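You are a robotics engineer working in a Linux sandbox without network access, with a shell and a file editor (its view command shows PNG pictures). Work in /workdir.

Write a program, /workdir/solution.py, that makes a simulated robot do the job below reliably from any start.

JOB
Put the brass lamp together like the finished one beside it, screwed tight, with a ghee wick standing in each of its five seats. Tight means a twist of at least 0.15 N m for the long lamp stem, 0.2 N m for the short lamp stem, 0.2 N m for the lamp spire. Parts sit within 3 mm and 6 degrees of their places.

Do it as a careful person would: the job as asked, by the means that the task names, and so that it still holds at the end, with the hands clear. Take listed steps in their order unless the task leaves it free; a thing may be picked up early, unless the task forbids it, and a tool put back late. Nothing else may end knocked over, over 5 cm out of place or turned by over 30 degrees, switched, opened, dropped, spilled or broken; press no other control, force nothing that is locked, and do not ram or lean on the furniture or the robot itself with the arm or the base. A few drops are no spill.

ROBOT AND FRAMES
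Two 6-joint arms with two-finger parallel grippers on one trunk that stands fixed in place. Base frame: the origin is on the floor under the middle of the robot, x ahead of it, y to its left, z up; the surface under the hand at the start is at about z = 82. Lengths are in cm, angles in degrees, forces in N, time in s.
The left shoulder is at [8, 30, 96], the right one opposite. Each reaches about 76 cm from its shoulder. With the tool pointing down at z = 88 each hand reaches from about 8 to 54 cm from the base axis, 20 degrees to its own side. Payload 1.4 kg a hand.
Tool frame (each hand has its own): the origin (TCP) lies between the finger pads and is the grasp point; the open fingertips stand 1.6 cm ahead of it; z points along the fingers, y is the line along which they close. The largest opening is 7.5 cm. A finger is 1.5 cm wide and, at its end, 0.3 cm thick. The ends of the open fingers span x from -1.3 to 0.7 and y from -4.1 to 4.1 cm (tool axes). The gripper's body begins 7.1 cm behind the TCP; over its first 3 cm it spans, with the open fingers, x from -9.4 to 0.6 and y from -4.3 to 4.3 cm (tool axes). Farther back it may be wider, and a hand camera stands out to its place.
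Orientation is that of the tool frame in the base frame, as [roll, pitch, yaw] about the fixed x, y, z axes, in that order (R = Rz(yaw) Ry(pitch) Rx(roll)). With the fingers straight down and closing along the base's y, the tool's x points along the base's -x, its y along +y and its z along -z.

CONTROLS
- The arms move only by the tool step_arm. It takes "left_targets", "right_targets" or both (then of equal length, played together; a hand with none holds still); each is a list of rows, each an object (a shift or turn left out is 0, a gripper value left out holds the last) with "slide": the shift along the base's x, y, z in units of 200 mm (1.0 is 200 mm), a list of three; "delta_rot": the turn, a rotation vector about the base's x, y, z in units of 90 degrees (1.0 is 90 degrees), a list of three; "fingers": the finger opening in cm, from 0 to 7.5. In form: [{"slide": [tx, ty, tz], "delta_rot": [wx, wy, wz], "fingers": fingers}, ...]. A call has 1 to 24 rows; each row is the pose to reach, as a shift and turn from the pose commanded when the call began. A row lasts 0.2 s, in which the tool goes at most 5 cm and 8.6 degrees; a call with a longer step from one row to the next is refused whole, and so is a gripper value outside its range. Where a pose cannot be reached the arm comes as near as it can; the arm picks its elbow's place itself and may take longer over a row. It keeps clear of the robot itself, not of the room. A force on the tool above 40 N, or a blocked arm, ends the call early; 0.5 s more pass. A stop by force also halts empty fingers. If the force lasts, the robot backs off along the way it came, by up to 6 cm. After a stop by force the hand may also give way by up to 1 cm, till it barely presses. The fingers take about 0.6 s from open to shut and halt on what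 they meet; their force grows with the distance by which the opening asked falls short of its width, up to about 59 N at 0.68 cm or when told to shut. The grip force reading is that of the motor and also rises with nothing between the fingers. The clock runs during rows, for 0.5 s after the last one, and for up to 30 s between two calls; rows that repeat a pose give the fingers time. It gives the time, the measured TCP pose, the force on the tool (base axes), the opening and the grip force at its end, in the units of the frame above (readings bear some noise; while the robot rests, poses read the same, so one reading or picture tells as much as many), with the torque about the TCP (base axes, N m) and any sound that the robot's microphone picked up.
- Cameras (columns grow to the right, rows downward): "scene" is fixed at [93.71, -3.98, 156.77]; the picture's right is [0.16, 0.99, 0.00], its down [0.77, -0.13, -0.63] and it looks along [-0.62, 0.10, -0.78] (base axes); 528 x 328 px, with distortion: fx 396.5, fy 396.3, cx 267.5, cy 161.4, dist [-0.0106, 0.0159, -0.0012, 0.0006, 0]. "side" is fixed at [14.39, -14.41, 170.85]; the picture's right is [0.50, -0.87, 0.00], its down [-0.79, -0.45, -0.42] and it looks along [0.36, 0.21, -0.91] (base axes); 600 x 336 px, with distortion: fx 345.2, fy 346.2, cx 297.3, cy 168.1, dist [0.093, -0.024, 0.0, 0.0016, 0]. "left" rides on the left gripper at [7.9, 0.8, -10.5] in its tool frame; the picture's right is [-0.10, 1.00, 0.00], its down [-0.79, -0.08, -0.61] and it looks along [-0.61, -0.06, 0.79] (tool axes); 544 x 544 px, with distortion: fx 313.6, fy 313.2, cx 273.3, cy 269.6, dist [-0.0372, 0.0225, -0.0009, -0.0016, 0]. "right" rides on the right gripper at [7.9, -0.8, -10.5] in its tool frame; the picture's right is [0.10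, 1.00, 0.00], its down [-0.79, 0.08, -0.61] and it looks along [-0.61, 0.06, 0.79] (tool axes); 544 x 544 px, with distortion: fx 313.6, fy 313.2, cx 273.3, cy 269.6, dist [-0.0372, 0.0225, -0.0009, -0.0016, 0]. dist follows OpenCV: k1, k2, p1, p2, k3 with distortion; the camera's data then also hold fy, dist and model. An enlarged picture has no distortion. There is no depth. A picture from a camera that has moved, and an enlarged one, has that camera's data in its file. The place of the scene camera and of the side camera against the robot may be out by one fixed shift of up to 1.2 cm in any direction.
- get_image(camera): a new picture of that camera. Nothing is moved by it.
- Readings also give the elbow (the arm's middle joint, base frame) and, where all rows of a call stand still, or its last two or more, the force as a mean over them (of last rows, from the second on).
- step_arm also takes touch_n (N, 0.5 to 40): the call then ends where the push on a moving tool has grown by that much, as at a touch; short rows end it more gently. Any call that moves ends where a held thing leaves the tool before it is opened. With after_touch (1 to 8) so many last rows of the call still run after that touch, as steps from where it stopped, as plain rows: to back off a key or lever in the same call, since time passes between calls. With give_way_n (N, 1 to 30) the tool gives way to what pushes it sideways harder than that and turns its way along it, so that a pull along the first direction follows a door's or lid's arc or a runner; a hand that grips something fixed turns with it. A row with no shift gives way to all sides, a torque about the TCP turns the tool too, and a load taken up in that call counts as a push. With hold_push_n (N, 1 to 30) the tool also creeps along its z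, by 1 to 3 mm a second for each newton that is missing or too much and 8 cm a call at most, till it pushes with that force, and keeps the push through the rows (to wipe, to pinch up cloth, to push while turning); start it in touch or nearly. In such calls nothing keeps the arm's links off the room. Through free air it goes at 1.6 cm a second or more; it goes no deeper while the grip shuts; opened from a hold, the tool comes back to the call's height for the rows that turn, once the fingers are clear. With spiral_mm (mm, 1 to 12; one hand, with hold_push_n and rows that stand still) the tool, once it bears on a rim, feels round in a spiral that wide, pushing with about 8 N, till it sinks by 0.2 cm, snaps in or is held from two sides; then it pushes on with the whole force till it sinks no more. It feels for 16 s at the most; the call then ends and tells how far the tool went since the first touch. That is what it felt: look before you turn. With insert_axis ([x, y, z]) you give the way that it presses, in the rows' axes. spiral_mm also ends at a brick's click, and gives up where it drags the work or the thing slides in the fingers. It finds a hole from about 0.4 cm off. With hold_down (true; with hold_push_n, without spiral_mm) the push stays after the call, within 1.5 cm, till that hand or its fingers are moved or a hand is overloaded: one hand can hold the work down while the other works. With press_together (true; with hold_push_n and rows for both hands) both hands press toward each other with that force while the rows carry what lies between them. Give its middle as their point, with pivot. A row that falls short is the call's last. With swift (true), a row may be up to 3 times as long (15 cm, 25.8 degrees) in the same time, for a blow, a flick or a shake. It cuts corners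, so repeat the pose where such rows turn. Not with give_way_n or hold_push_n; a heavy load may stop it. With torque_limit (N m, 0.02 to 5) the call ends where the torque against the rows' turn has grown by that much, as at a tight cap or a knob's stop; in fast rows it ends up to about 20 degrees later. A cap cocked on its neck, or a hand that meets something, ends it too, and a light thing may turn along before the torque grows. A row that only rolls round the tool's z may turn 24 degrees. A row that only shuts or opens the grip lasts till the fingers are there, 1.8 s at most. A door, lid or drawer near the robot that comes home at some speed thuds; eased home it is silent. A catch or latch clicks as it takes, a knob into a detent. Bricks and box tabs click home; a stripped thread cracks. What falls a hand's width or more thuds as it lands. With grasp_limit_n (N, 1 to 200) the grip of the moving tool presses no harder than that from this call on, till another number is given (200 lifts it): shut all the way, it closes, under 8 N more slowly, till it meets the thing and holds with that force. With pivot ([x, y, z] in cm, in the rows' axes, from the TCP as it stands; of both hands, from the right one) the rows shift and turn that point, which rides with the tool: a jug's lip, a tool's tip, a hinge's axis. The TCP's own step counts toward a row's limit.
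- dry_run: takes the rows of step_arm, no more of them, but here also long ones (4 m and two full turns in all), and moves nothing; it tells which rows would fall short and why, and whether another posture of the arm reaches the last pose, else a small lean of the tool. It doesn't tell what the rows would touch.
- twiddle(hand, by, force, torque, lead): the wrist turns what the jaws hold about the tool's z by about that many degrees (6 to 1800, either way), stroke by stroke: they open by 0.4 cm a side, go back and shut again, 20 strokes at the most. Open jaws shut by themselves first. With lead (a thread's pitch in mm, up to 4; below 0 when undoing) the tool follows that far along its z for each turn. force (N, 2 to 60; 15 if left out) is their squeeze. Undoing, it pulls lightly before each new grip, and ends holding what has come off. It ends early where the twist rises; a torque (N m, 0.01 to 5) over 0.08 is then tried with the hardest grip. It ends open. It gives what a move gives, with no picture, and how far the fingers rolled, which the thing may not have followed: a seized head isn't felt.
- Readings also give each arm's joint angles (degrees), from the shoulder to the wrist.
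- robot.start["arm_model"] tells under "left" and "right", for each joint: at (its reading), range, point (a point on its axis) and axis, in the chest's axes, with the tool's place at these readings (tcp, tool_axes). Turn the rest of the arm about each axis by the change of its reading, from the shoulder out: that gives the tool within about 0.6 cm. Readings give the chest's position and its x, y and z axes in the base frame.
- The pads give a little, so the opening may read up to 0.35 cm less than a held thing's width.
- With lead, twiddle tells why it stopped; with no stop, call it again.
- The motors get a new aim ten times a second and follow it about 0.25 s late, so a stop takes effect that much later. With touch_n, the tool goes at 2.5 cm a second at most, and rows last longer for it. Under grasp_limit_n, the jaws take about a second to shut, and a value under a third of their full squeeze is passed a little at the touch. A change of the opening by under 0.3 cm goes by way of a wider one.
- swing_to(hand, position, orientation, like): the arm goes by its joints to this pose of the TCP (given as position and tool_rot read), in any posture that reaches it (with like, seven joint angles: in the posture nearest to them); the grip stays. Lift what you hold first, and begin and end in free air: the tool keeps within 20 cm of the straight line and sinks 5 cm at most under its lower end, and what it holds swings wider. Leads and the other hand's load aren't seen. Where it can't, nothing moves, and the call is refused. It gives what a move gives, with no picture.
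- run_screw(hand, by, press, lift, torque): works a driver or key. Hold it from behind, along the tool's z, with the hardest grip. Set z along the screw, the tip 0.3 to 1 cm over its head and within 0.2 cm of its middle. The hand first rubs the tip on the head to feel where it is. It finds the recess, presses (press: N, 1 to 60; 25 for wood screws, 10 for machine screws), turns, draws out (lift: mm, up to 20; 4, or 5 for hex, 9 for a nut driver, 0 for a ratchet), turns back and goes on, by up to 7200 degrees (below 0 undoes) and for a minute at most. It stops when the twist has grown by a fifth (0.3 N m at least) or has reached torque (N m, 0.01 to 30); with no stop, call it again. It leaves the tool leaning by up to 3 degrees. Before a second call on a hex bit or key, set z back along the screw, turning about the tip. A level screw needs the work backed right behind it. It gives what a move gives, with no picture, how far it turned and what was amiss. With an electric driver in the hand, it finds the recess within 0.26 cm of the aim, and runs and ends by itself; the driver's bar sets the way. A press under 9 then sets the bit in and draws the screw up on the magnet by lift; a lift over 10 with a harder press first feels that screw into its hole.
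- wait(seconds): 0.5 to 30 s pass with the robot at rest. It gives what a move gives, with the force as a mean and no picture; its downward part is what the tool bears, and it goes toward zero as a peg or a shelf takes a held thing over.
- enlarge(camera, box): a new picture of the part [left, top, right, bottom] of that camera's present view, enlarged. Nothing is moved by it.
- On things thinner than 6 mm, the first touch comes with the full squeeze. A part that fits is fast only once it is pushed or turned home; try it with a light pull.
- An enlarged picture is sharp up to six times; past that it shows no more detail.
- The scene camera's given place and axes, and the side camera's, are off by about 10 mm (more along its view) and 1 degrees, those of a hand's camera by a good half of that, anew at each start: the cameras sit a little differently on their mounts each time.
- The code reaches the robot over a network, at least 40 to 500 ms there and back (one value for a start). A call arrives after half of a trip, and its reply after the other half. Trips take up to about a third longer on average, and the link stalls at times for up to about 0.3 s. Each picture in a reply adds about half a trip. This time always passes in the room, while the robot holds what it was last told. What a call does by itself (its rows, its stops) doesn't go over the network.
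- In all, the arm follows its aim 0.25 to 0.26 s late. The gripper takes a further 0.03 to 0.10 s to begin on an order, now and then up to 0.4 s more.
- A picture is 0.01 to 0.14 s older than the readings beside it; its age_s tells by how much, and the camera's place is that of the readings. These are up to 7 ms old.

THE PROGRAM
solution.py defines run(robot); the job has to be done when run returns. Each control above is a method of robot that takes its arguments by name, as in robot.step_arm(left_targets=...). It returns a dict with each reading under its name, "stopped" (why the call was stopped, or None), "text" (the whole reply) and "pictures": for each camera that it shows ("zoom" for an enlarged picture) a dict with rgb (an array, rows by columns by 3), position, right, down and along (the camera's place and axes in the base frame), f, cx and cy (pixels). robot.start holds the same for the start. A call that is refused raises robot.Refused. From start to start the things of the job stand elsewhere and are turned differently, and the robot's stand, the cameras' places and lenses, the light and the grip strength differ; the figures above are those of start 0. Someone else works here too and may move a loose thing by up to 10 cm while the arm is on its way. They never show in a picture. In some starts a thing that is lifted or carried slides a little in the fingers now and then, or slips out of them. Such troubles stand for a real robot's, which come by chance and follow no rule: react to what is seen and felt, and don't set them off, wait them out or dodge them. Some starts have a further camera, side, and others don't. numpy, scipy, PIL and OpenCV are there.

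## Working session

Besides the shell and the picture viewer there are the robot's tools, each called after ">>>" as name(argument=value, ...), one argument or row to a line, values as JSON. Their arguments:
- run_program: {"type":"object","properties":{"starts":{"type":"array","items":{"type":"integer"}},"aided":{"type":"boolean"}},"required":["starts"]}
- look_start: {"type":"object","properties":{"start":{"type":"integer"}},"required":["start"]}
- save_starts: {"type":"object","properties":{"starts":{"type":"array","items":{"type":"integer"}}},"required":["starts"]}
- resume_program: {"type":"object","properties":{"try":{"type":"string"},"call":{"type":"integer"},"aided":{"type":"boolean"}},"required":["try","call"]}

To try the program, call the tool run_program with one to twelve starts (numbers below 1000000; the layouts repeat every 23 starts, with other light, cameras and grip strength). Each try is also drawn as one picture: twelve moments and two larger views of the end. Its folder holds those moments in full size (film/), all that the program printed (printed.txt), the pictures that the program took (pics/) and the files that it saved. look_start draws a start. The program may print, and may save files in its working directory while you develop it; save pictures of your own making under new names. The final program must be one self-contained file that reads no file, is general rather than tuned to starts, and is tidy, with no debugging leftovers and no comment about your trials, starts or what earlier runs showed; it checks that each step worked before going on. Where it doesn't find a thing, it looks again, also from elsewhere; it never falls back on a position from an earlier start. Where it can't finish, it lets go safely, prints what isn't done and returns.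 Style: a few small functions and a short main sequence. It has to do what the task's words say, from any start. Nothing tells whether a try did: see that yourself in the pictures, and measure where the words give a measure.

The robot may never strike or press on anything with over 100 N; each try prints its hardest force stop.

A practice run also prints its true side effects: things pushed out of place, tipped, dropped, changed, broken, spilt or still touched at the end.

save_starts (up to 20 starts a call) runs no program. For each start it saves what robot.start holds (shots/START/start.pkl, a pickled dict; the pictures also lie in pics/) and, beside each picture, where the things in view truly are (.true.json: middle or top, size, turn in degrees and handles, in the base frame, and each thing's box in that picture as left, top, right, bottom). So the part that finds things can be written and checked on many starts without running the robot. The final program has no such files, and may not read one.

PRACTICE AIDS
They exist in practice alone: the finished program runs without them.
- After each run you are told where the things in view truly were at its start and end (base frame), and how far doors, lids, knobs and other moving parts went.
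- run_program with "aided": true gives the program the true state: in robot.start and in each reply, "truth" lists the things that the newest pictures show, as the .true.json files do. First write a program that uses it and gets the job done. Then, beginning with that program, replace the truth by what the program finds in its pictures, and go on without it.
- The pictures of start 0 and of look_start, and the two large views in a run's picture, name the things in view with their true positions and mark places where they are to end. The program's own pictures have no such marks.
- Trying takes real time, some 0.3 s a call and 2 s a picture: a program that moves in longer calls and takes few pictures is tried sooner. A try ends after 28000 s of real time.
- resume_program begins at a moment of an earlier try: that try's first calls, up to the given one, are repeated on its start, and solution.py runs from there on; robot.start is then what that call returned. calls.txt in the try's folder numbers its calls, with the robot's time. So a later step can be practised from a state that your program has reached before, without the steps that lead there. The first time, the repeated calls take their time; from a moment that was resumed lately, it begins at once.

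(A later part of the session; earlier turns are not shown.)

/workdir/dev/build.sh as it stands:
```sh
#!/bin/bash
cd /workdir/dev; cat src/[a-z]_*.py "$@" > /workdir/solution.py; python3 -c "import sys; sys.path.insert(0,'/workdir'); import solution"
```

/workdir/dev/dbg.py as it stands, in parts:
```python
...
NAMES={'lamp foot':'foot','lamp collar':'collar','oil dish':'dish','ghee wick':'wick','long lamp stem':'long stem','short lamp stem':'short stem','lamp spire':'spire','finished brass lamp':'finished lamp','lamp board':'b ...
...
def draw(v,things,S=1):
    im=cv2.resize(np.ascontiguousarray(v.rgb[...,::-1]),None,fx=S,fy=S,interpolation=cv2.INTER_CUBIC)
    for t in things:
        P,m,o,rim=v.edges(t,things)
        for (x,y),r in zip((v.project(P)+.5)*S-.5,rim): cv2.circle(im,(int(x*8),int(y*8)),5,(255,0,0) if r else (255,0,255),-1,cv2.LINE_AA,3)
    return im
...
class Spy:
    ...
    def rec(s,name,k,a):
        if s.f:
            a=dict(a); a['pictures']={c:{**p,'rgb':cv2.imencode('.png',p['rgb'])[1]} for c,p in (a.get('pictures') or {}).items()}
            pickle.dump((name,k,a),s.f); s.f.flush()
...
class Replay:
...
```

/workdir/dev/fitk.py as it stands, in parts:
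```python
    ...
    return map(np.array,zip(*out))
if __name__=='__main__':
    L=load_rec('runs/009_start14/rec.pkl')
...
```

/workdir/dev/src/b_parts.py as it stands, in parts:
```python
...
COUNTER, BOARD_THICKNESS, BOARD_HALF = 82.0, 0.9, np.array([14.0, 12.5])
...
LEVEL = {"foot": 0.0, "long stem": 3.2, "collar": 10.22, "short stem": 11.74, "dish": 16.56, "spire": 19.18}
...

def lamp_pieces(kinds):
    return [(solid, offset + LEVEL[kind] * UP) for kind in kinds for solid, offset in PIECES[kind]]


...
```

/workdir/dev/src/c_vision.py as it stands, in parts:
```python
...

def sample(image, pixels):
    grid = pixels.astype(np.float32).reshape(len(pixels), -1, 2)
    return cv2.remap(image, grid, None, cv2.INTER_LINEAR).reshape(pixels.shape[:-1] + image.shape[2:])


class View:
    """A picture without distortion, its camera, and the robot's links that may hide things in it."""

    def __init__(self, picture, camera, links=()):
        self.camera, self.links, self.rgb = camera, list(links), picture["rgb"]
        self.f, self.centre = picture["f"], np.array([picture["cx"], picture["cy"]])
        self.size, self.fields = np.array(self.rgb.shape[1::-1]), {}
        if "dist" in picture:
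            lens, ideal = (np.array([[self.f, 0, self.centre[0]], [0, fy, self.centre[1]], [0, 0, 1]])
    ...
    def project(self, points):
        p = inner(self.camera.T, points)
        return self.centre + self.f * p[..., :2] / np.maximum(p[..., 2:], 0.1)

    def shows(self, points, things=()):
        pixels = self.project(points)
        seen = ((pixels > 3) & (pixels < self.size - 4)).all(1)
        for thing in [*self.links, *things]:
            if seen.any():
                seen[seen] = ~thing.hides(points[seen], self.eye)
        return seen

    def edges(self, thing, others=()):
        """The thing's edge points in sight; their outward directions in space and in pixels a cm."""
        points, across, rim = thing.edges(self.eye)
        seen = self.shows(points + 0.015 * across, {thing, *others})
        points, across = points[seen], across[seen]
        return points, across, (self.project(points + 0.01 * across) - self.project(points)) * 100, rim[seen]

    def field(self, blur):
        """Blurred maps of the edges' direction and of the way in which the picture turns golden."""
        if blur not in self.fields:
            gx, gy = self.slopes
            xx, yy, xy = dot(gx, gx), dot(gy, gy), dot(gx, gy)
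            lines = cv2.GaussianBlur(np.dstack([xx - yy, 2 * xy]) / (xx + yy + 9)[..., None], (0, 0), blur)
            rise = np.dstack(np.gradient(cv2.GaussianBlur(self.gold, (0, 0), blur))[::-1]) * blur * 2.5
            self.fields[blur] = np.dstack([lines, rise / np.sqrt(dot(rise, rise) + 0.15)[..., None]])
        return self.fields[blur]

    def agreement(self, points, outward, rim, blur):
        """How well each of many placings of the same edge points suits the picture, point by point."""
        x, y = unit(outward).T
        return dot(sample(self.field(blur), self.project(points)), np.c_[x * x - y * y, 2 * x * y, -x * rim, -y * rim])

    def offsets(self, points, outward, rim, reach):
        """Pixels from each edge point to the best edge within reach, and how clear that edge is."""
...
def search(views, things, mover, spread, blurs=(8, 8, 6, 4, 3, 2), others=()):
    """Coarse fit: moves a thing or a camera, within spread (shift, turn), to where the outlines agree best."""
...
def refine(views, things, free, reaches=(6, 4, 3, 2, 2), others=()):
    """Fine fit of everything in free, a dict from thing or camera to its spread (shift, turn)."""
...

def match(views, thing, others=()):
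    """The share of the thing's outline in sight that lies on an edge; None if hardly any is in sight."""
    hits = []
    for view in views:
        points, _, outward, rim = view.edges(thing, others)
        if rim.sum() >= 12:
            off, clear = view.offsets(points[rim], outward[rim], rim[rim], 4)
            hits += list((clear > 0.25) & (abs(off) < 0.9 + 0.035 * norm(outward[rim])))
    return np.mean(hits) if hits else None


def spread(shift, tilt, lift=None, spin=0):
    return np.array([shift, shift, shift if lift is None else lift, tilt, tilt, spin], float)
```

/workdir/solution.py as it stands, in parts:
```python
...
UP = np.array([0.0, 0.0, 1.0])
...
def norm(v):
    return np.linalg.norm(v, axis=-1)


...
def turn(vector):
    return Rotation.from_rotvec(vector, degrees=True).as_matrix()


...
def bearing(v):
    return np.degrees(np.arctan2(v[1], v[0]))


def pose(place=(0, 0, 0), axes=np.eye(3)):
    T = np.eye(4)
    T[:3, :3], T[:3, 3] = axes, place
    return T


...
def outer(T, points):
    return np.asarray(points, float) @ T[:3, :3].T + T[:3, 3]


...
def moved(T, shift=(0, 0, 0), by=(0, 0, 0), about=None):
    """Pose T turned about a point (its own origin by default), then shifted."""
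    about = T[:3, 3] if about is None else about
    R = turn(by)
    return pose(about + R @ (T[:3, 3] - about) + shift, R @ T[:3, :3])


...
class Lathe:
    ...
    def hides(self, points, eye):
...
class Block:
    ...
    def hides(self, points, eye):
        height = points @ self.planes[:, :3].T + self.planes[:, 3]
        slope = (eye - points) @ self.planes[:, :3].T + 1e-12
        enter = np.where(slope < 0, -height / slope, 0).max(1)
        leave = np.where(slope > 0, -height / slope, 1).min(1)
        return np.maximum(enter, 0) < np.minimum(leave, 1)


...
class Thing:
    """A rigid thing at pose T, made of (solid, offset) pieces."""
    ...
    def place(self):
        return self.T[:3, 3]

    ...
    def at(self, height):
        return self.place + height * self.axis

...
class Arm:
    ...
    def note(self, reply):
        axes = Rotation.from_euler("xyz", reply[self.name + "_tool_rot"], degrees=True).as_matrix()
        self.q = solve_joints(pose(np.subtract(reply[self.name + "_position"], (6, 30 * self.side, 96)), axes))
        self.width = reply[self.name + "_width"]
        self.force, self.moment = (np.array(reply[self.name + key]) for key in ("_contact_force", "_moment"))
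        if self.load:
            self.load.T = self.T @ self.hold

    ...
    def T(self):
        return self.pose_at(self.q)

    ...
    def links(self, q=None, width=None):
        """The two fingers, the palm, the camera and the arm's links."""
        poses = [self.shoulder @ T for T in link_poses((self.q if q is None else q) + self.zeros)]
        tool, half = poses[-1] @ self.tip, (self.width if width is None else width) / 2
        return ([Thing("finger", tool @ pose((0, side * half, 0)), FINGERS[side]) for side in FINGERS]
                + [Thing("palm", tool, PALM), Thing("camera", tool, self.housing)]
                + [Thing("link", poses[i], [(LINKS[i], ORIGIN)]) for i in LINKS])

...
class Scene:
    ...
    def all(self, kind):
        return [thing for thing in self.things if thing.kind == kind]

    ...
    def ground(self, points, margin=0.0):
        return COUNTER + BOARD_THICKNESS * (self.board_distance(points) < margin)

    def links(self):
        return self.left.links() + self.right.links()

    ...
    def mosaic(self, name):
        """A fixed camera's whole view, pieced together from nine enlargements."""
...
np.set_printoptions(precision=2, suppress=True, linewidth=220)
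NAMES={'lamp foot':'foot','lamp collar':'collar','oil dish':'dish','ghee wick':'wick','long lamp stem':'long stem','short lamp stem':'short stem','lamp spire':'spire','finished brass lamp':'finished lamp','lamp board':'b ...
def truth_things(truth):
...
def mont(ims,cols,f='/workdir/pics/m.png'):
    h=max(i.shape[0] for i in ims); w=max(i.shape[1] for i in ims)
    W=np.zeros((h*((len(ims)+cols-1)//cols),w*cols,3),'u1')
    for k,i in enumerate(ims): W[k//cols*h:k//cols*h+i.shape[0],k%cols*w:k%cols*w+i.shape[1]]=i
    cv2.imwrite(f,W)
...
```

View /workdir/pics/m.png

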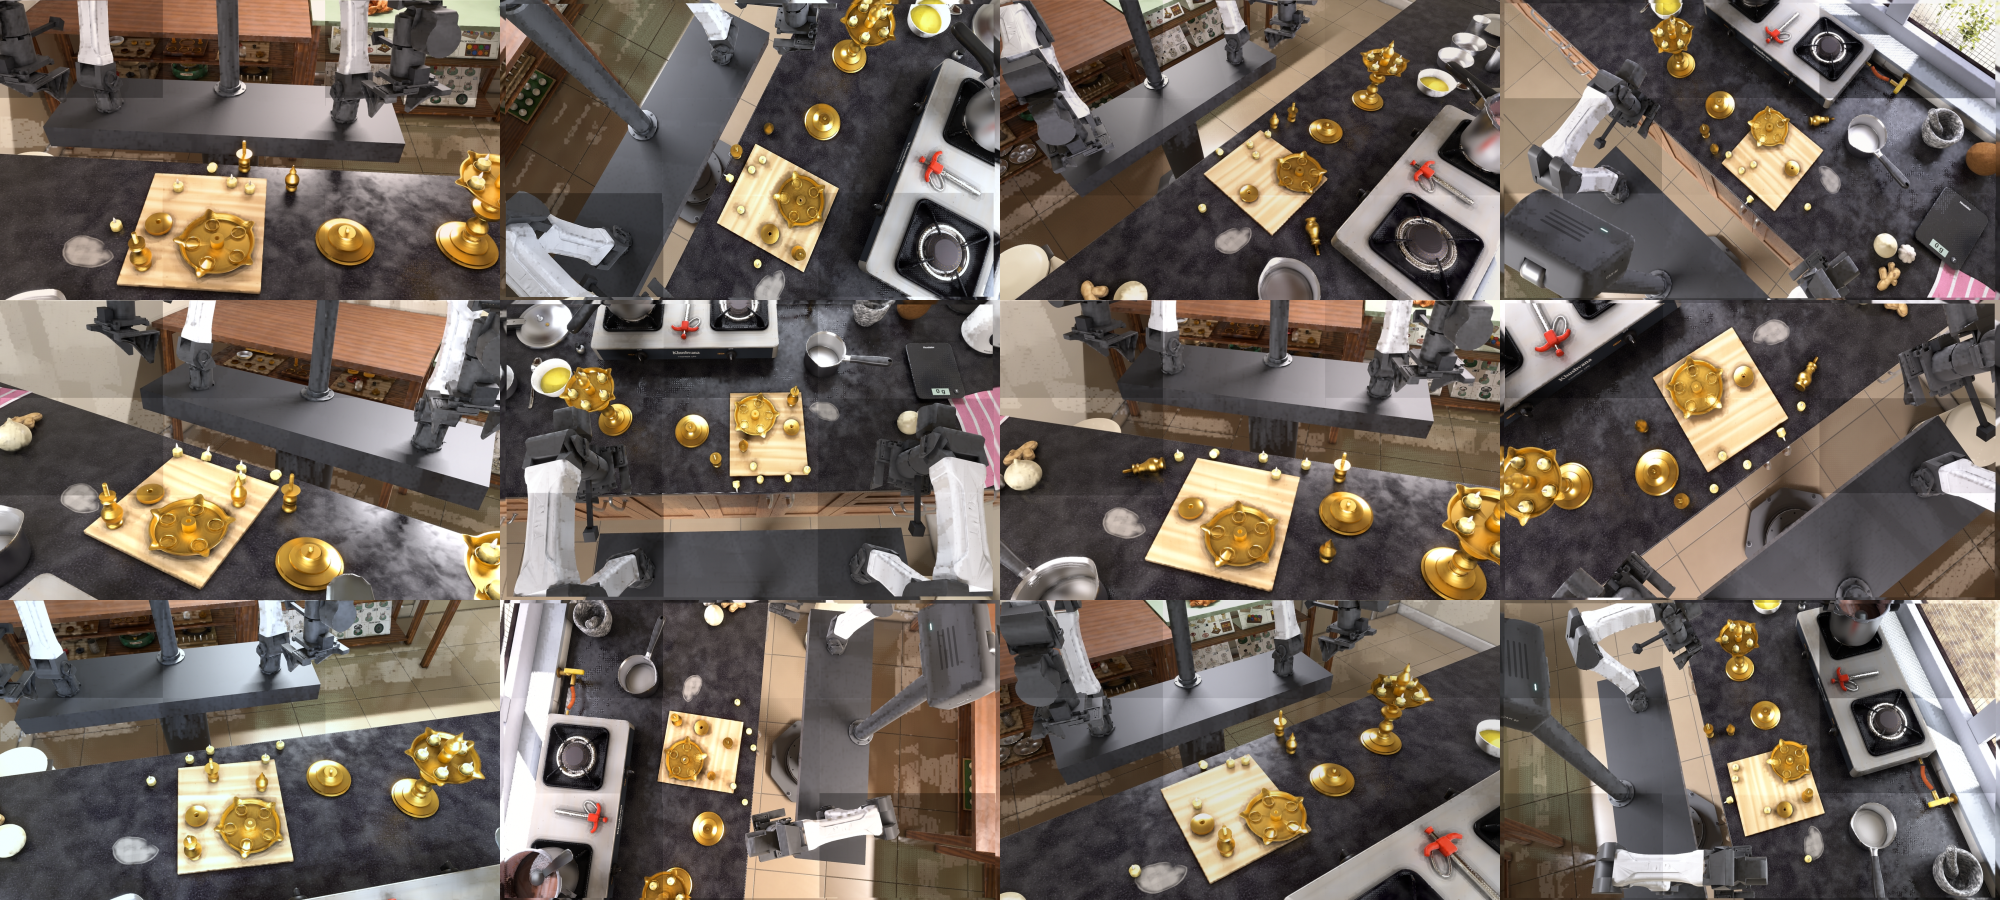

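View /workdir/pics/mos_side.png

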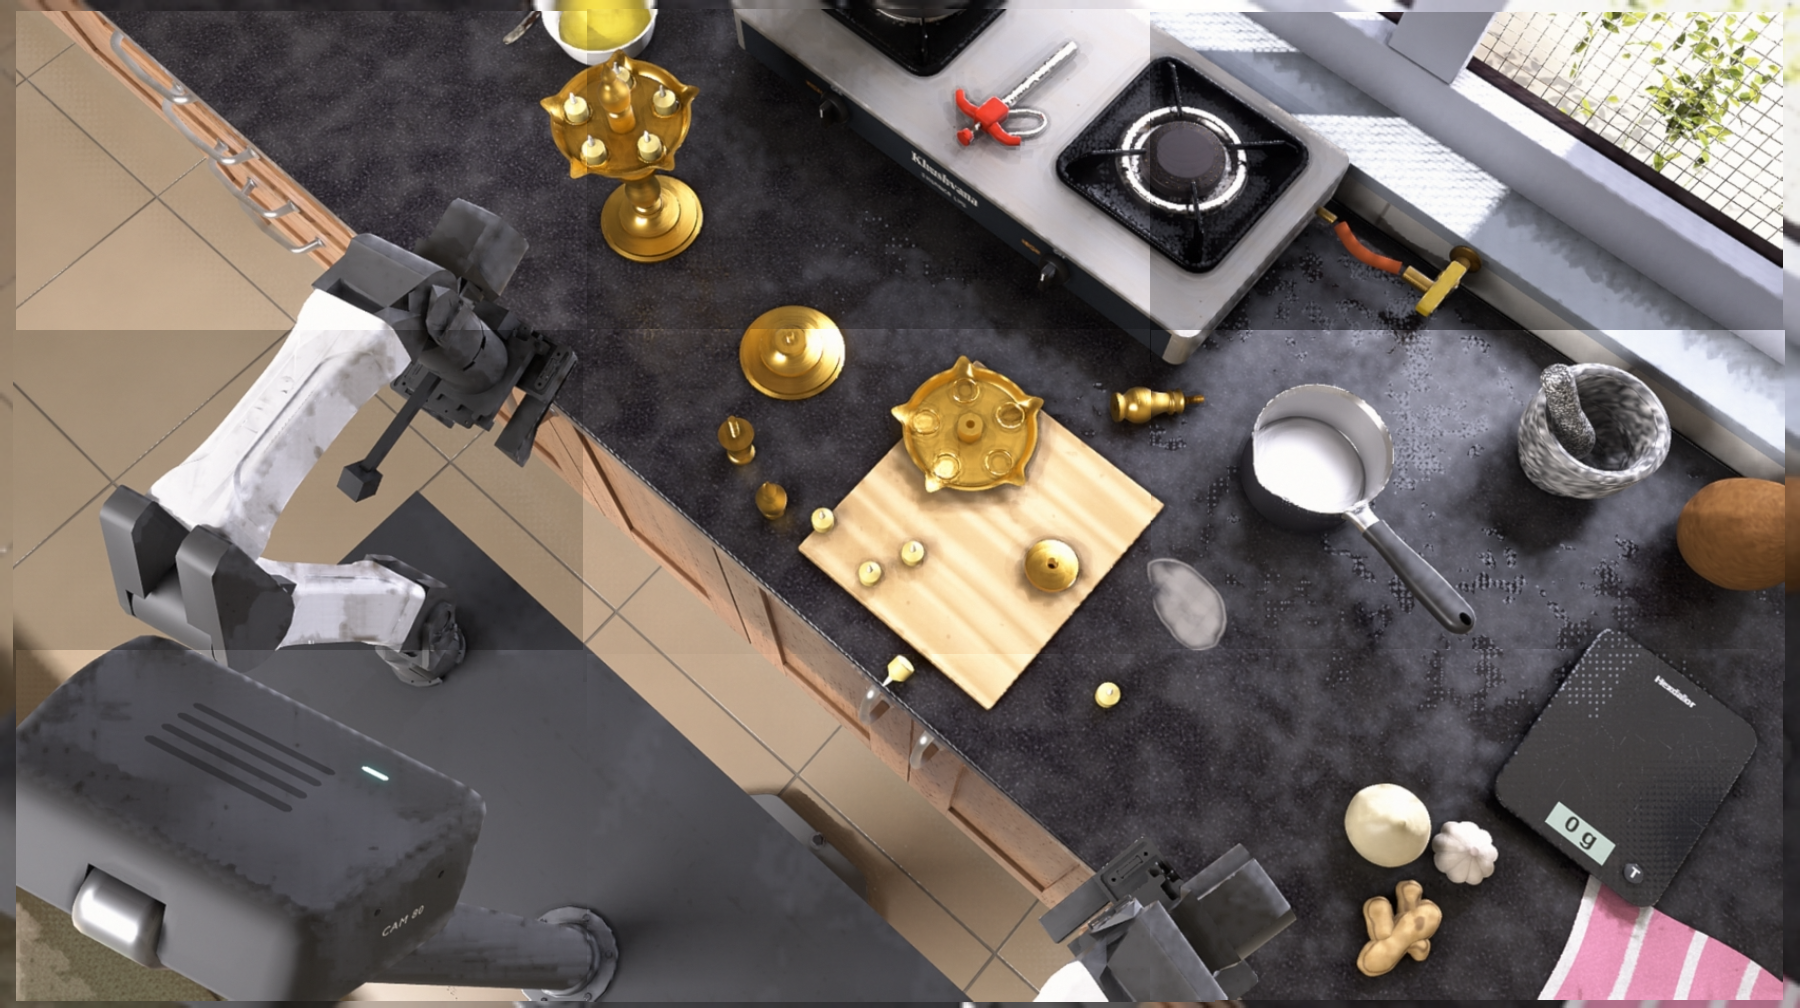

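```bash
cd /workdir/dev; python3 - <<'E'
p='src/c_vision.py'; s=open(p).read()
i=s.index('def match(');j=s.index('def spread(')
s=s[:i]+'''def hits(views, thing, others=()):
    """For each point of the thing's outline that is in sight, whether it lies on an edge."""
    found = [np.zeros(0, bool)]
    for view in views:
        points, _, outward, rim = view.edges(thing, others)
        if rim.any():
            off, clear = view.offsets(points[rim], outward[rim], rim[rim], 4)
            found.append((clear > 0.25) & (abs(off) < 0.9 + 0.035 * norm(outward[rim])))
    return np.concatenate(found)


def match(views, thing, others=()):
    found = hits(views, thing, others)
    return found.sum() / max(len(found), 25)


'''+s[j:]
open(p,'w').write(s)
p='src/b_parts.py'; s=open(p).read()
s=s.replace('''

def lamp_pieces''','''# How many there are of each kind, and the tilts at which one can come to rest.
COUNT = {"finished lamp": 1, **dict.fromkeys(LEVEL, 1), "wick": 5}
TILTS = {"long stem": (0, 97), "short stem": (0, 84), "spire": (0, 85, 109), "wick": (0, 30, 90, 117)}


def lamp_pieces''',1)
open(p,'w').write(s)
E
cat > src/f_find.py <<'E'


# ---------------------------------------------------------------- finding things

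def grid(middle, half, step):
    xs, ys = (np.arange(m - h, m + h, step) for m, h in zip(middle, np.broadcast_to(half, 2)))
    return np.stack(np.meshgrid(xs, ys, COUNTER), -1).reshape(-1, 3)


def at_rest(kind, axes):
    """A thing with these axes, lying on the level z = 0 with its middle over the origin."""
    skin = Thing(kind, pose(axes=axes)).skin()
    return Thing(kind, pose([*-axes[:2, 2] * (skin @ axes[:, 2]).mean(), -skin[:, 2].min()], axes))


def ways_to_rest(kind):
    for tilt in TILTS.get(kind, (0,)):
        yaws = {"board": range(-90, 90, 4), "dish": range(0, 72, 12), "finished lamp": range(0, 72, 12)}
        for yaw in range(0, 360, 20 if kind == "wick" else 12) if tilt else yaws.get(kind, (0,)):
            yield at_rest(kind, turn(yaw * UP) @ turn([0, tilt, 0]))


def proposals(views, kind, places, known, count):
    """Tries a kind of thing at all the places, and gives the best few that lie apart."""
    shapes, found = list(ways_to_rest(kind)), []
    shown = np.array([view.shows(places + UP, known) for view in views])
    warm = np.array([sample(view.warmth(), view.project(places + UP)) > 12 for view in views])
    wanted = shown.any(0) & (warm | ~shown).all(0)
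    cells = places[:, :2] // 12
    for cell in np.unique(cells[wanted], axis=0):
        some = wanted & (cells == cell).all(1)
        middle = places[some].mean(0)
        for shape in shapes:
            thing, total = Thing(kind, pose(middle) @ shape.T), 0
            for view, sees in zip(views, shown[:, some]):
                if sees.any():
                    points, outward = view.outline(thing)
                    placed = points + (places[some] - middle)[:, None]
                    total = total + sees * view.agreement(placed, outward, np.ones(len(points)), 2.5).mean(1)
            scores = total / (shown[:, some].sum(0) + 0.3)
            found += [(scores[i], places[some][i], shape) for i in peaks(scores, places[some], COUNT.get(kind, 1))]
    best = peaks(*(np.array([row[k] for row in found]) for k in range(2)), count)
    return [Thing(kind, pose(found[i][1]) @ found[i][2].T) for i in best]


def peaks(scores, places, count):
    order, best = np.argsort(-scores), []
    while len(order) and len(best) < count:
        best.append(order[0])
        order = order[norm(places[order] - places[order[0]]) > 1.8]
    return best


def slack(thing, shift):
    """The spread of a resting thing's pose."""
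    if thing.tilt > 8:
        return spread(shift, 5, 0.05, 8)
    return spread(shift, 0, 0, 4 * (len(thing.pieces) > 6 or thing.kind == "board"))


def adjust(scene, views, reaches=(6, 4, 3, 2, 2)):
    """Brings the cameras of these views and all known things into agreement."""
    marks = scene.things + [scene.board]
    free = {thing: slack(thing, 0.5) for thing in marks} | {view.camera: spread(0.7, 0.7, spin=0.7) for view in views}
    refine(views, marks, free, reaches)


def find_board(scene, views):
    """Finds the board, and sets the fixed cameras right by it."""
    boards = []
    for view in views:
        found = proposals([view], "board", grid((50, 0), (24, 45), 0.8), [], 3)
        for board in found:
            refine([view], [board], {board: spread(1, 0.7, spin=3)})
        boards.append(max(found, key=lambda board: match([view], board), default=None))
    seen = [(match([view], board), view, board) for view, board in zip(views, boards) if board]
    scene.board = max(seen, key=lambda row: row[0])[2]
    agreed = [(view, board) for _, view, board in seen if norm(board.place - scene.board.place) < 6]
    middle = np.mean([board.place[:2] for _, board in agreed], 0)
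    level = pose([*middle, COUNTER], turn(bearing(scene.board.T[:, 0]) * UP))
    for view, board in agreed:
        view.camera.T = moved(view.camera.T, level[:3, 3] - board.place)
    scene.board.T = level
    adjust(scene, views)


def find_missing(scene, views, places):
    """Looks at the places for whatever is not yet known, taking the most telling outlines first."""
    def wanted(thing):
        skin = cKDTree(thing.skin()[:, :2])
        apart = all(skin.query(other.skin()[other.skin()[:, 2] < thing.place[2] + 3, :2])[0].min(initial=1) > 0.15
                    for other in scene.things)
        return len(scene.all(thing.kind)) < COUNT[thing.kind] and apart and match(views, thing, scene.things) > 0.5

    found = [thing for kind, count in COUNT.items() if len(scene.all(kind)) < count
             for thing in proposals(views, kind, places, scene.things, 3 + 2 * count)]
    for thing in found:
        search(views, [thing], thing, slack(thing, 0.3), blurs=(2.5, 2.5, 1.5), others=scene.things)
        refine(views, [thing], {thing: slack(thing, 0.3)}, (3, 2, 2), scene.things)
    while good := [thing for thing in found if wanted(thing)]:
        scene.things.append(max(good, key=lambda thing: (hits(views, thing, scene.things) - 0.45).sum()))
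        found.remove(scene.things[-1])
    return found
E
python3 - <<'E'
p='/workdir/dev/src/c_vision.py'; s=open(p).read()
s=s.replace('''    def field(self''','''    def outline(self, thing):
        """Some points of the thing's silhouette, in the picture or not, and their outward directions in it."""
        points, across, rim = thing.edges(self.eye)
        some = np.flatnonzero(rim)[::1 + rim.sum() // 150]
        some = some[~thing.hides(points[some] + 0.015 * across[some], self.eye)]
        return points[some], self.project(points[some] + 0.01 * across[some]) - self.project(points[some])

    def warmth(self):
        return cv2.dilate(self.tone[..., 1], np.ones((9, 9)))

    def field(self''')
open(p,'w').write(s)
E
cat >> dbg.py <<'E'
def all_truth(log,upto=10**9):
    d={}
    for n,k,a in log[:upto]:
        for t in a.get('truth') or []:
            if t['name'] in NAMES: d[t['name'],round(t['centre'][0]/2)*(t['name']=='ghee wick'),round(t['centre'][1]/2)*(t['name']=='ghee wick')]=t
    return list(d.values())
def centre(t):
    if t.kind in('dish','finished lamp'): return outer(t.T,[0,0,1.3 if t.kind=='dish' else 13.1])
    return t.at(np.vstack([s.skin+o for s,o in t.pieces])[:,2].max()/2)
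def versus(t,truth):
    c=[u for u in truth if NAMES.get(u['name'])==t.kind]
    if not c: return np.full(3,99.),0
    f=lambda u: np.array(u['centre'])+(turn([0,0,u['yaw']])@[0,.7,0])*(t.kind in('dish','finished lamp'))
    u=min(c,key=lambda u:norm(f(u)-centre(t))); return centre(t)-f(u),t.tilt-u['tilt']
E
cat > t7.py <<'E'
import sys; sys.path.insert(0,'/workdir')
from solution import *
from multiprocessing import Pool
def one(a):
    s,only=a; cv2.setNumThreads(1)
    r=Replay(f'013_start{s}'); truth=all_truth(r.log)
    if only: r.start['pictures'].pop('side')
    sc=Scene(r); t0=time.time()
    find_board(sc,[View(p,sc.cameras[n],sc.links()) for n,p in sc.lenses.items()]); t1=time.time()
    r.i=[n for n,k,a in r.log].index('enlarge')-1
    for a in sc.arms: a.note(r.log[r.i][2])
    vs=[sc.mosaic(n) for n in sc.cameras]; adjust(sc,vs)
    P=grid((50,10),(30,56),.4); P[:,2]=sc.ground(P)
    rest=find_missing(sc,vs,P); adjust(sc,vs); rest+=find_missing(sc,vs,P)
    off=versus(sc.board,truth)[0]*[1,1,0]
    o=f'{s} {only} t {t1-t0:.0f} {time.time()-t1:.0f} board {off[:2]} n={len(sc.things)} '
    for t in sc.things:
        e,dt=versus(t,truth); e=norm(e-off); o+=f'{t.kind[:2]}{match(vs,t,sc.things):.2f}'+(f'(BAD {e:.1f} {dt:.0f})' if e>.8 or abs(dt)>12 else '')+' '
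    o+=' rest '+' '.join(f'{t.kind[:2]}{m:.2f}' for m,t in sorted([(match(vs,t,sc.things),t) for t in rest if min(norm((centre(t)-centre(u))[:2]) for u in sc.things)>2.5],key=lambda x:-x[0])[:2])
    for v,n in zip(vs,sc.cameras): cv2.imwrite(f'/workdir/pics/f_{s}_{only}_{n}.png',draw(v,sc.things+[sc.board]))
    return o
if __name__=='__main__':
    S=[int(x) for x in sys.argv[1:]] or [24,26,27,29,32,35,39,40,42,44,45]
    for o in Pool(2).imap(one,[(s,k) for s in S for k in(0,1)]): print(o,flush=True)
E
./build.sh dbg.py; OMP_NUM_THREADS=1 OPENBLAS_NUM_THREADS=1 python3 t7.py
```

```text
multiprocessing.pool.RemoteTraceback: 
"""
Traceback (most recent call last):
  File "/workdir/dev/t7.py", line 14, in one
    rest=find_missing(sc,vs,P); adjust(sc,vs); rest+=find_missing(sc,vs,P)
  File "/workdir/solution.py", line 863, in find_missing
    for thing in proposals(views, kind, places, scene.things, 3 + 2 * count)]
                 ~~~~~~~~~^^^^^^^^^^^^^^^^^^^^^^^^^^^^^^^^^^^^^^^^^^^^^^^^^^
  File "/workdir/solution.py", line 794, in proposals
    warm = np.array([sample(view.warmth(), view.project(places + UP)) > 12 for view in views])
                     ~~~~~~^^^^^^^^^^^^^^^^^^^^^^^^^^^^^^^^^^^^^^^^^^
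  File "/workdir/solution.py", line 287, in sample
    return cv2.remap(image, grid, None, cv2.INTER_LINEAR).reshape(pixels.shape[:-1] + image.shape[2:])
           ~~~~~~~~~^^^^^^^^^^^^^^^^^^^^^^^^^^^^^^^^^^^^^
cv2.error: OpenCV(4.12.0) /io/opencv/modules/imgproc/src/imgwarp.cpp:1713: error: (-215:Assertion failed) dst.cols < SHRT_MAX && dst.rows < SHRT_MAX && src.cols < SHRT_MAX && src.rows < SHRT_MAX in function 'remap'

"""

The above exception was the direct cause of the following exception:

Traceback (most recent call last):
  File "/workdir/dev/t7.py", line 24, in <module>
    for o in Pool(2).imap(one,[(s,k) for s in S for k in(0,1)]): print(o,flush=True)
             ~~~~~~~~~~~~^^^^^^^^^^^^^^^^^^^^^^^^^^^^^^^^^^^^^^
cv2.error: OpenCV(4.12.0) /io/opencv/modules/imgproc/src/imgwarp.cpp:1713: error: (-215:Assertion failed) dst.cols < SHRT_MAX && dst.rows < SHRT_MAX && src.cols < SHRT_MAX && src.rows < SHRT_MAX in function 'remap'
```

```bash
cd /workdir/dev; python3 - <<'E'
p='/workdir/dev/src/c_vision.py'; s=open(p).read()
i=s.index('def sample(');j=s.index('class View')
s=s[:i]+'''def sample(image, pixels):
    rows = np.array_split(pixels.astype(np.float32).reshape(len(pixels), -1, 2), 1 + len(pixels) // 30000)
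    values = np.concatenate([cv2.remap(image, part, None, cv2.INTER_LINEAR) for part in rows])
    return values.reshape(pixels.shape[:-1] + image.shape[2:])


'''+s[j:]
open(p,'w').write(s)
E
./build.sh dbg.py; OMP_NUM_THREADS=1 OPENBLAS_NUM_THREADS=1 python3 t7.py 2>&1 | tail -24
```

```text
24 0 t 2 64 board [ 1.05 -1.07] n=10 wi1.00 sh0.83 wi0.79 sp0.76 fo0.51 wi0.68(BAD 1.2 120) co0.53 wi0.55(BAD 60.1 23) lo0.59 wi0.62(BAD 1.1 116)  rest wi0.55 wi0.52
24 1 t 1 24 board [ 1.77 -1.47] n=12 di0.70 fo0.73 sh0.89 sp0.97 lo0.88 co0.94 fi0.57 wi1.00 wi0.93(BAD 1.1 120) wi0.98(BAD 1.0 117) wi0.88(BAD 0.9 110) wi0.71(BAD 1.1 121)  rest sh0.67 lo0.54
26 0 t 3 63 board [-0.24  0.02] n=12 di0.67 lo0.75 co0.90 wi0.98 sh0.90 sp0.79 wi0.62(BAD 1.2 126) wi0.59(BAD 1.2 124) wi0.61(BAD 1.1 93) wi0.59(BAD 0.7 40) fi0.64 fo0.56  rest co0.47 sh0.36
26 1 t 1 34 board [-1.53  0.54] n=12 fi0.67(BAD 1.5 0) di0.72 sh0.88 fo0.68(BAD 0.9 0) sp0.84 co0.94 lo0.72 wi0.93(BAD 0.9 110) wi0.97(BAD 1.0 125) wi0.93(BAD 1.0 118) wi0.90 wi0.86(BAD 0.9 115)  rest wi0.76 co0.52
27 0 t 2 45 board [ 0.74 -1.78] n=11 di0.68 fi0.63 lo0.87 sp0.76 sh0.67 co0.95 wi0.71(BAD 0.6 40) wi0.67(BAD 1.3 92) wi0.88 wi0.62(BAD 1.5 135) wi0.82  rest co0.56 fo0.48
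27 1 t 1 27 board [ 1.28 -3.48] n=10 di0.73 lo0.94 sp0.93 fo0.64 co0.94 sh0.68(BAD 3.6 80) wi0.94(BAD 2.0 74) wi0.66(BAD 6.5 120) wi0.56(BAD 18.0 127) wi0.80(BAD 2.2 38)  rest wi0.76 wi0.72
29 0 t 3 76 board [ 0.76 -0.9 ] n=9 di0.69 sp0.94 lo0.84 co0.90 sh0.59 wi0.69(BAD 1.2 123) wi0.67(BAD 0.5 28) wi0.58(BAD 1.3 125) fi0.51  rest wi0.48 wi0.46
29 1 t 1 34 board [ 1.4  -0.42] n=12 fi0.67 di0.73 lo0.93 fo0.71 sh0.84 sp0.89 co0.93 wi0.96(BAD 1.0 118) wi0.96(BAD 1.1 124) wi0.73(BAD 0.6 41) wi0.72(BAD 0.7 20) wi0.75(BAD 1.2 123)  rest wi0.72 wi0.67
32 0 t 2 65 board [-0.22 -0.85] n=10 di0.65 wi0.92(BAD 0.3 32) lo0.79 wi0.74(BAD 1.2 126) co0.89 sp0.67 wi0.65(BAD 1.1 126) wi0.63(BAD 0.8 44) wi0.59(BAD 1.6 -100) sh0.65  rest fo0.43 wi0.42
32 1 t 1 37 board [ 0.1  -1.86] n=12 di0.78 sh0.90 lo0.86 sp0.94 co0.98 fo0.64 wi1.00(BAD 0.4 34) wi0.96(BAD 1.0 117) wi0.95(BAD 1.0 120) wi0.88(BAD 1.0 122) wi0.79(BAD 1.0 16) fi0.66(BAD 0.9 0)  rest wi0.72 wi0.55
35 0 t 2 63 board [-0.46  0.18] n=11 di0.68 lo0.81 co0.93 sh0.93 wi0.94 sp0.78 wi0.98 fo0.76 wi0.94 wi0.62(BAD 0.5 19) wi0.58(BAD 42.0 101)  rest fi0.57 fi0.56
35 1 t 1 31 board [-0.61 -1.26] n=12 di0.72 fi0.64(BAD 1.0 0) fo0.82 sh0.94 co0.97 lo0.71 sp0.85 wi0.96(BAD 0.8 112) wi0.95(BAD 1.2 118) wi0.96(BAD 1.0 116) wi0.80 wi0.79(BAD 1.1 118)  rest sp0.83 wi0.65
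39 0 t 3 75 board [ 0.81 -0.16] n=9 di0.71 lo0.79 sh0.93 sp0.75 co0.92 wi0.70(BAD 1.3 130) wi0.68(BAD 1.0 11) fi0.69 fo0.62  rest wi0.74 co0.48
39 1 t 1 37 board [ 0.74 -0.07] n=11 di0.78 sh0.95 fo0.74 lo0.89 co0.94 sp0.80 wi0.89(BAD 1.2 125) wi0.75(BAD 1.3 129) wi0.70(BAD 40.6 124) wi0.74(BAD 1.5 95) wi0.61(BAD 0.6 28)  rest wi0.72 wi0.71
40 0 t 3 70 board [-0.59 -0.24] n=6 co0.63(BAD 1.8 0) sh0.64(BAD 2.5 0) sp0.52(BAD 2.3 0) wi0.50(BAD 44.2 29) wi0.66(BAD 51.6 27) wi0.52(BAD 48.2 27)  rest fi0.50 lo0.46
40 1 t 1 32 board [-0.9 -1. ] n=8 sh0.83(BAD 3.9 0) lo0.67(BAD 3.7 0) sp0.71(BAD 3.0 0) wi0.84(BAD 3.1 20) wi0.82(BAD 3.9 119) wi0.88(BAD 11.8 125) wi0.65(BAD 4.6 109) wi0.67(BAD 4.8 110)  rest wi0.76 sh0.75
42 0 t 2 69 board [-0.25 -1.86] n=12 fi0.73 di0.71 lo0.82 co0.94 sh0.82 fo0.80 sp0.78 wi0.72(BAD 1.3 124) wi0.70(BAD 1.2 122) wi0.69(BAD 1.3 123) wi0.56(BAD 34.5 28) wi0.88  rest wi0.92 sp0.88
42 1 t 1 30 board [-0.13 -1.59] n=12 fi0.74 di0.75 fo0.76 lo0.87 sh0.85 co0.98 sp0.85 wi0.88(BAD 2.2 93) wi0.97(BAD 1.0 110) wi0.98(BAD 1.0 115) wi0.96(BAD 0.9 117) wi0.92(BAD 1.0 113)  rest sp0.67 wi0.51
44 0 t 2 65 board [-0.3   0.21] n=10 lo0.66 co0.68 wi0.77(BAD 1.3 125) sh0.58 sp0.72 wi0.62(BAD 1.2 124) wi0.61(BAD 0.7 48) wi0.62(BAD 1.0 118) wi0.58(BAD 0.6 25) di0.54  rest wi0.49 sp0.49
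44 1 t 1 32 board [0.35 0.49] n=12 fi0.71 di0.72 fo0.72 sh0.83 co0.96 lo0.81 sp0.77(BAD 3.9 105) wi0.98(BAD 0.9 117) wi0.91(BAD 1.2 122) wi0.77(BAD 0.7 24) wi0.61(BAD 0.6 27) wi0.57(BAD 0.6 23)  rest sp0.66 wi0.59
45 0 t 2 59 board [ 0.12 -1.85] n=11 di0.69 fi0.64 lo0.83 sh0.92 co0.93 sp0.83 wi1.00 wi0.75(BAD 1.2 122) fo0.57 wi0.61(BAD 1.2 123) wi0.36(BAD 66.2 108)  rest wi0.50 wi0.47
45 1 t 1 32 board [ 0.17 -1.73] n=12 di0.71 fi0.65(BAD 1.2 0) sh0.92 lo0.86 co0.97 sp0.83 fo0.57(BAD 0.8 0) wi1.00 wi1.00(BAD 1.0 125) wi0.91(BAD 1.2 125) wi0.80(BAD 1.3 132) wi0.76(BAD 20.8 126)  rest lo1.00 wi0.57
```

```bash
cd /workdir; python3 - <<'E'
from solution import *
ims=[]
for s in (24,27,32,39,40,42,44,45):
    r=Replay(f'013_start{s}'); sc=Scene(r); r.i=[n for n,k,a in r.log].index('enlarge')-1
    b=[t for t in all_truth(r.log) if t['name']=='lamp board'][0]['centre']
    for n in sc.cameras:
        v=sc.mosaic(n)
        if n=='scene' or s in(24,40,42,44): ims.append(cv2.getRectSubPix(v.rgb[...,::-1].copy(),(500,380),v.project(np.array(b)-[7,0,0]).tolist()))
mont(ims,4)
E
```

```text
(no output)
```

View /workdir/pics/m.png

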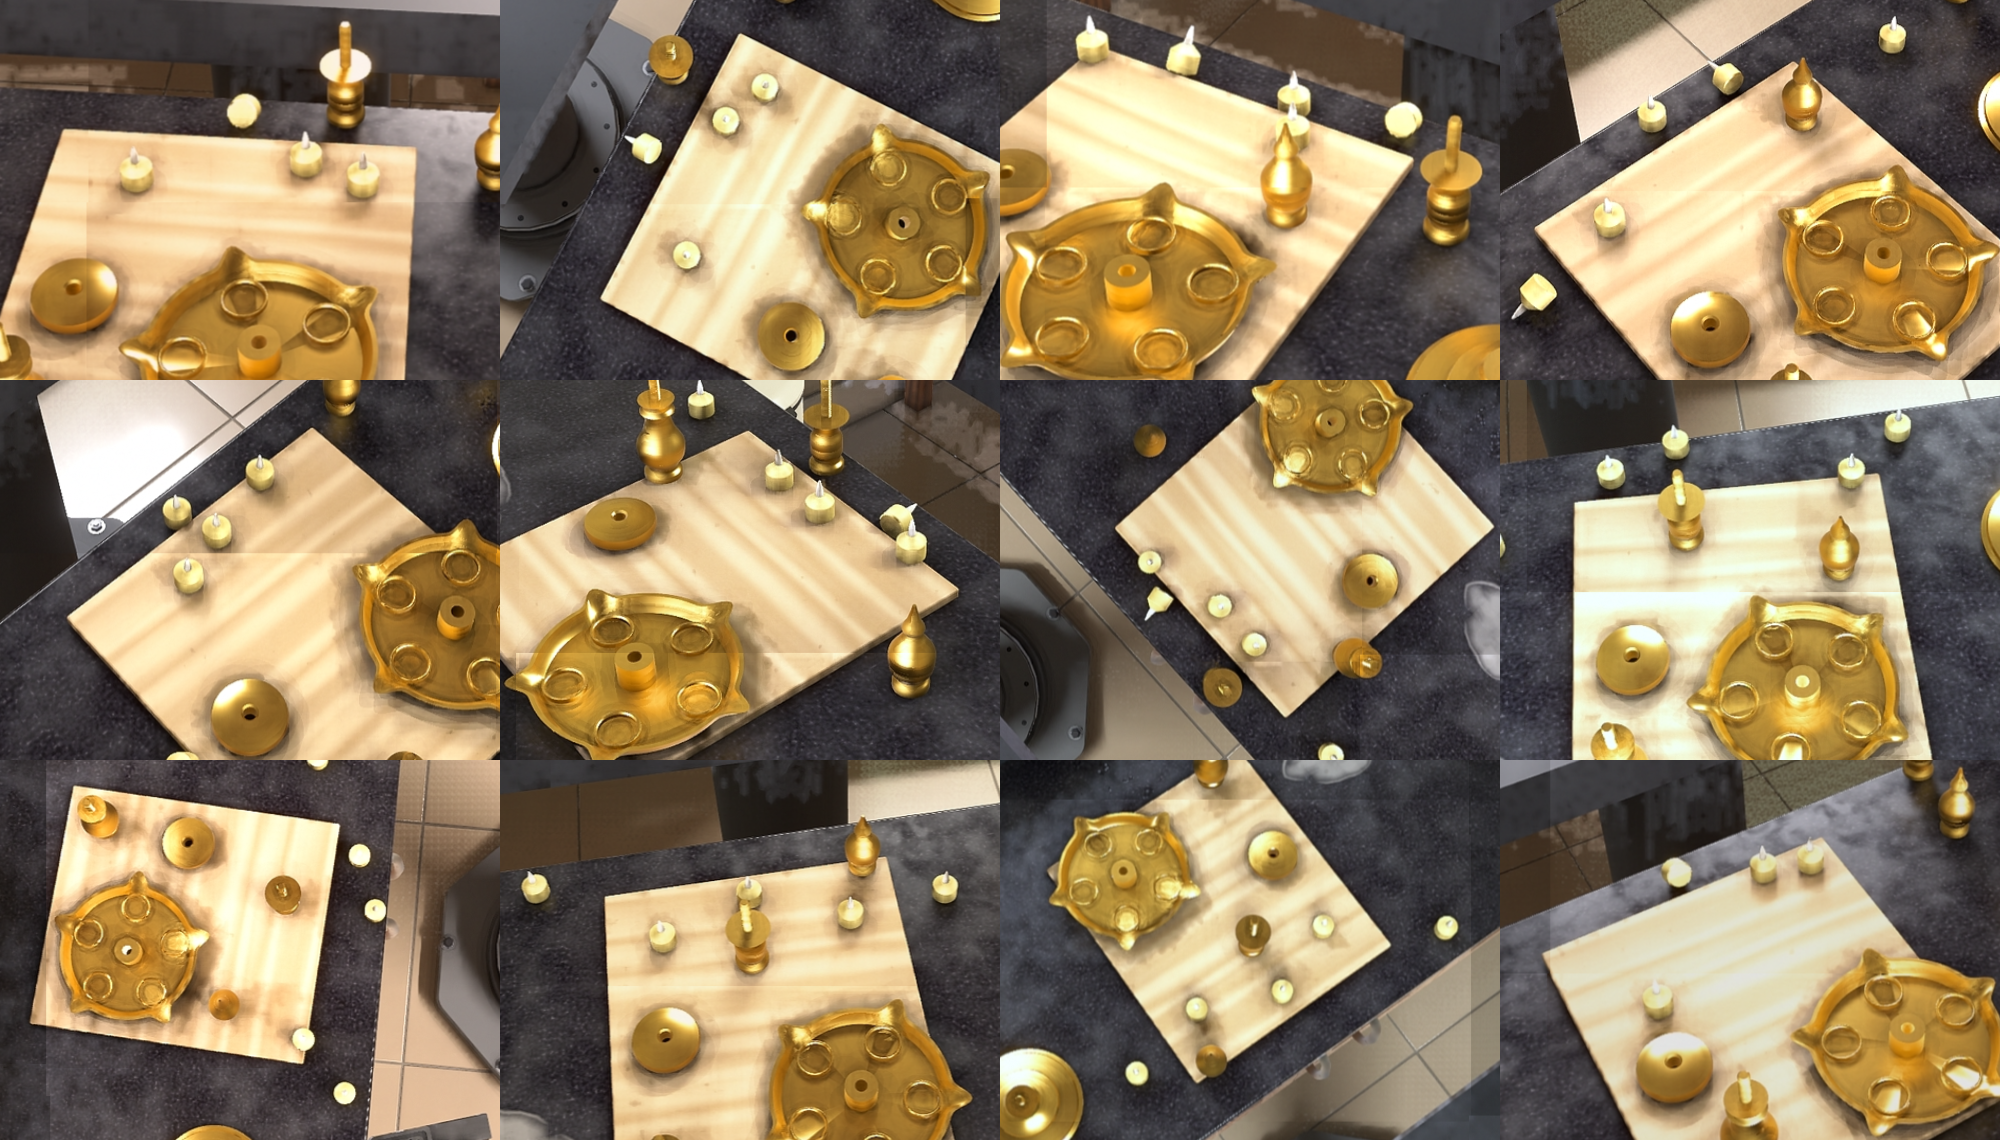

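```bash
cd /workdir; python3 - <<'E'
from solution import *
ims=[]
def maps(v):
    r,g,b=cv2.GaussianBlur(v.rgb.astype(np.float32),(0,0),.9).transpose(2,0,1)
    yellow,red=(g-b)/(r+25),(r-g)/(r+25)
    ghee=np.clip((yellow-2.5*abs(red-0.01)-0.04)/0.1,0,1)*np.clip((0.5-yellow)/.1,0,1)
    return (np.dstack([0*ghee+.15*g/255,ghee,v.gold])*255).astype('u1')
for s in (24,27,32,39,40,42,44,45):
    r=Replay(f'013_start{s}'); sc=Scene(r); r.i=[n for n,k,a in r.log].index('enlarge')-1
    b=[t for t in all_truth(r.log) if t['name']=='lamp board'][0]['centre']
    for n in sc.cameras:
        v=sc.mosaic(n)
        if (n=='scene' and s in(24,27,39,42,45)) or (n=='side' and s in(40,42,44)): ims.append(cv2.getRectSubPix(maps(v),(500,380),v.project(np.array(b)-[7,0,0]).tolist()))
for s,k in ((27,2),(42,6)):
    r=Replay(f'013_start{s}'); p=[list(a['pictures'].values())[0] for n,kk,a in r.log if kk.get('camera') in('left','right')][k]
    v=View(p,None); ims+=[v.rgb[:380,22:522,::-1],maps(v)[:380,22:522]]
mont([cv2.resize(i,None,fx=.8,fy=.8,interpolation=cv2.INTER_AREA) for i in ims],4)
E
```

```text
(no output)
```

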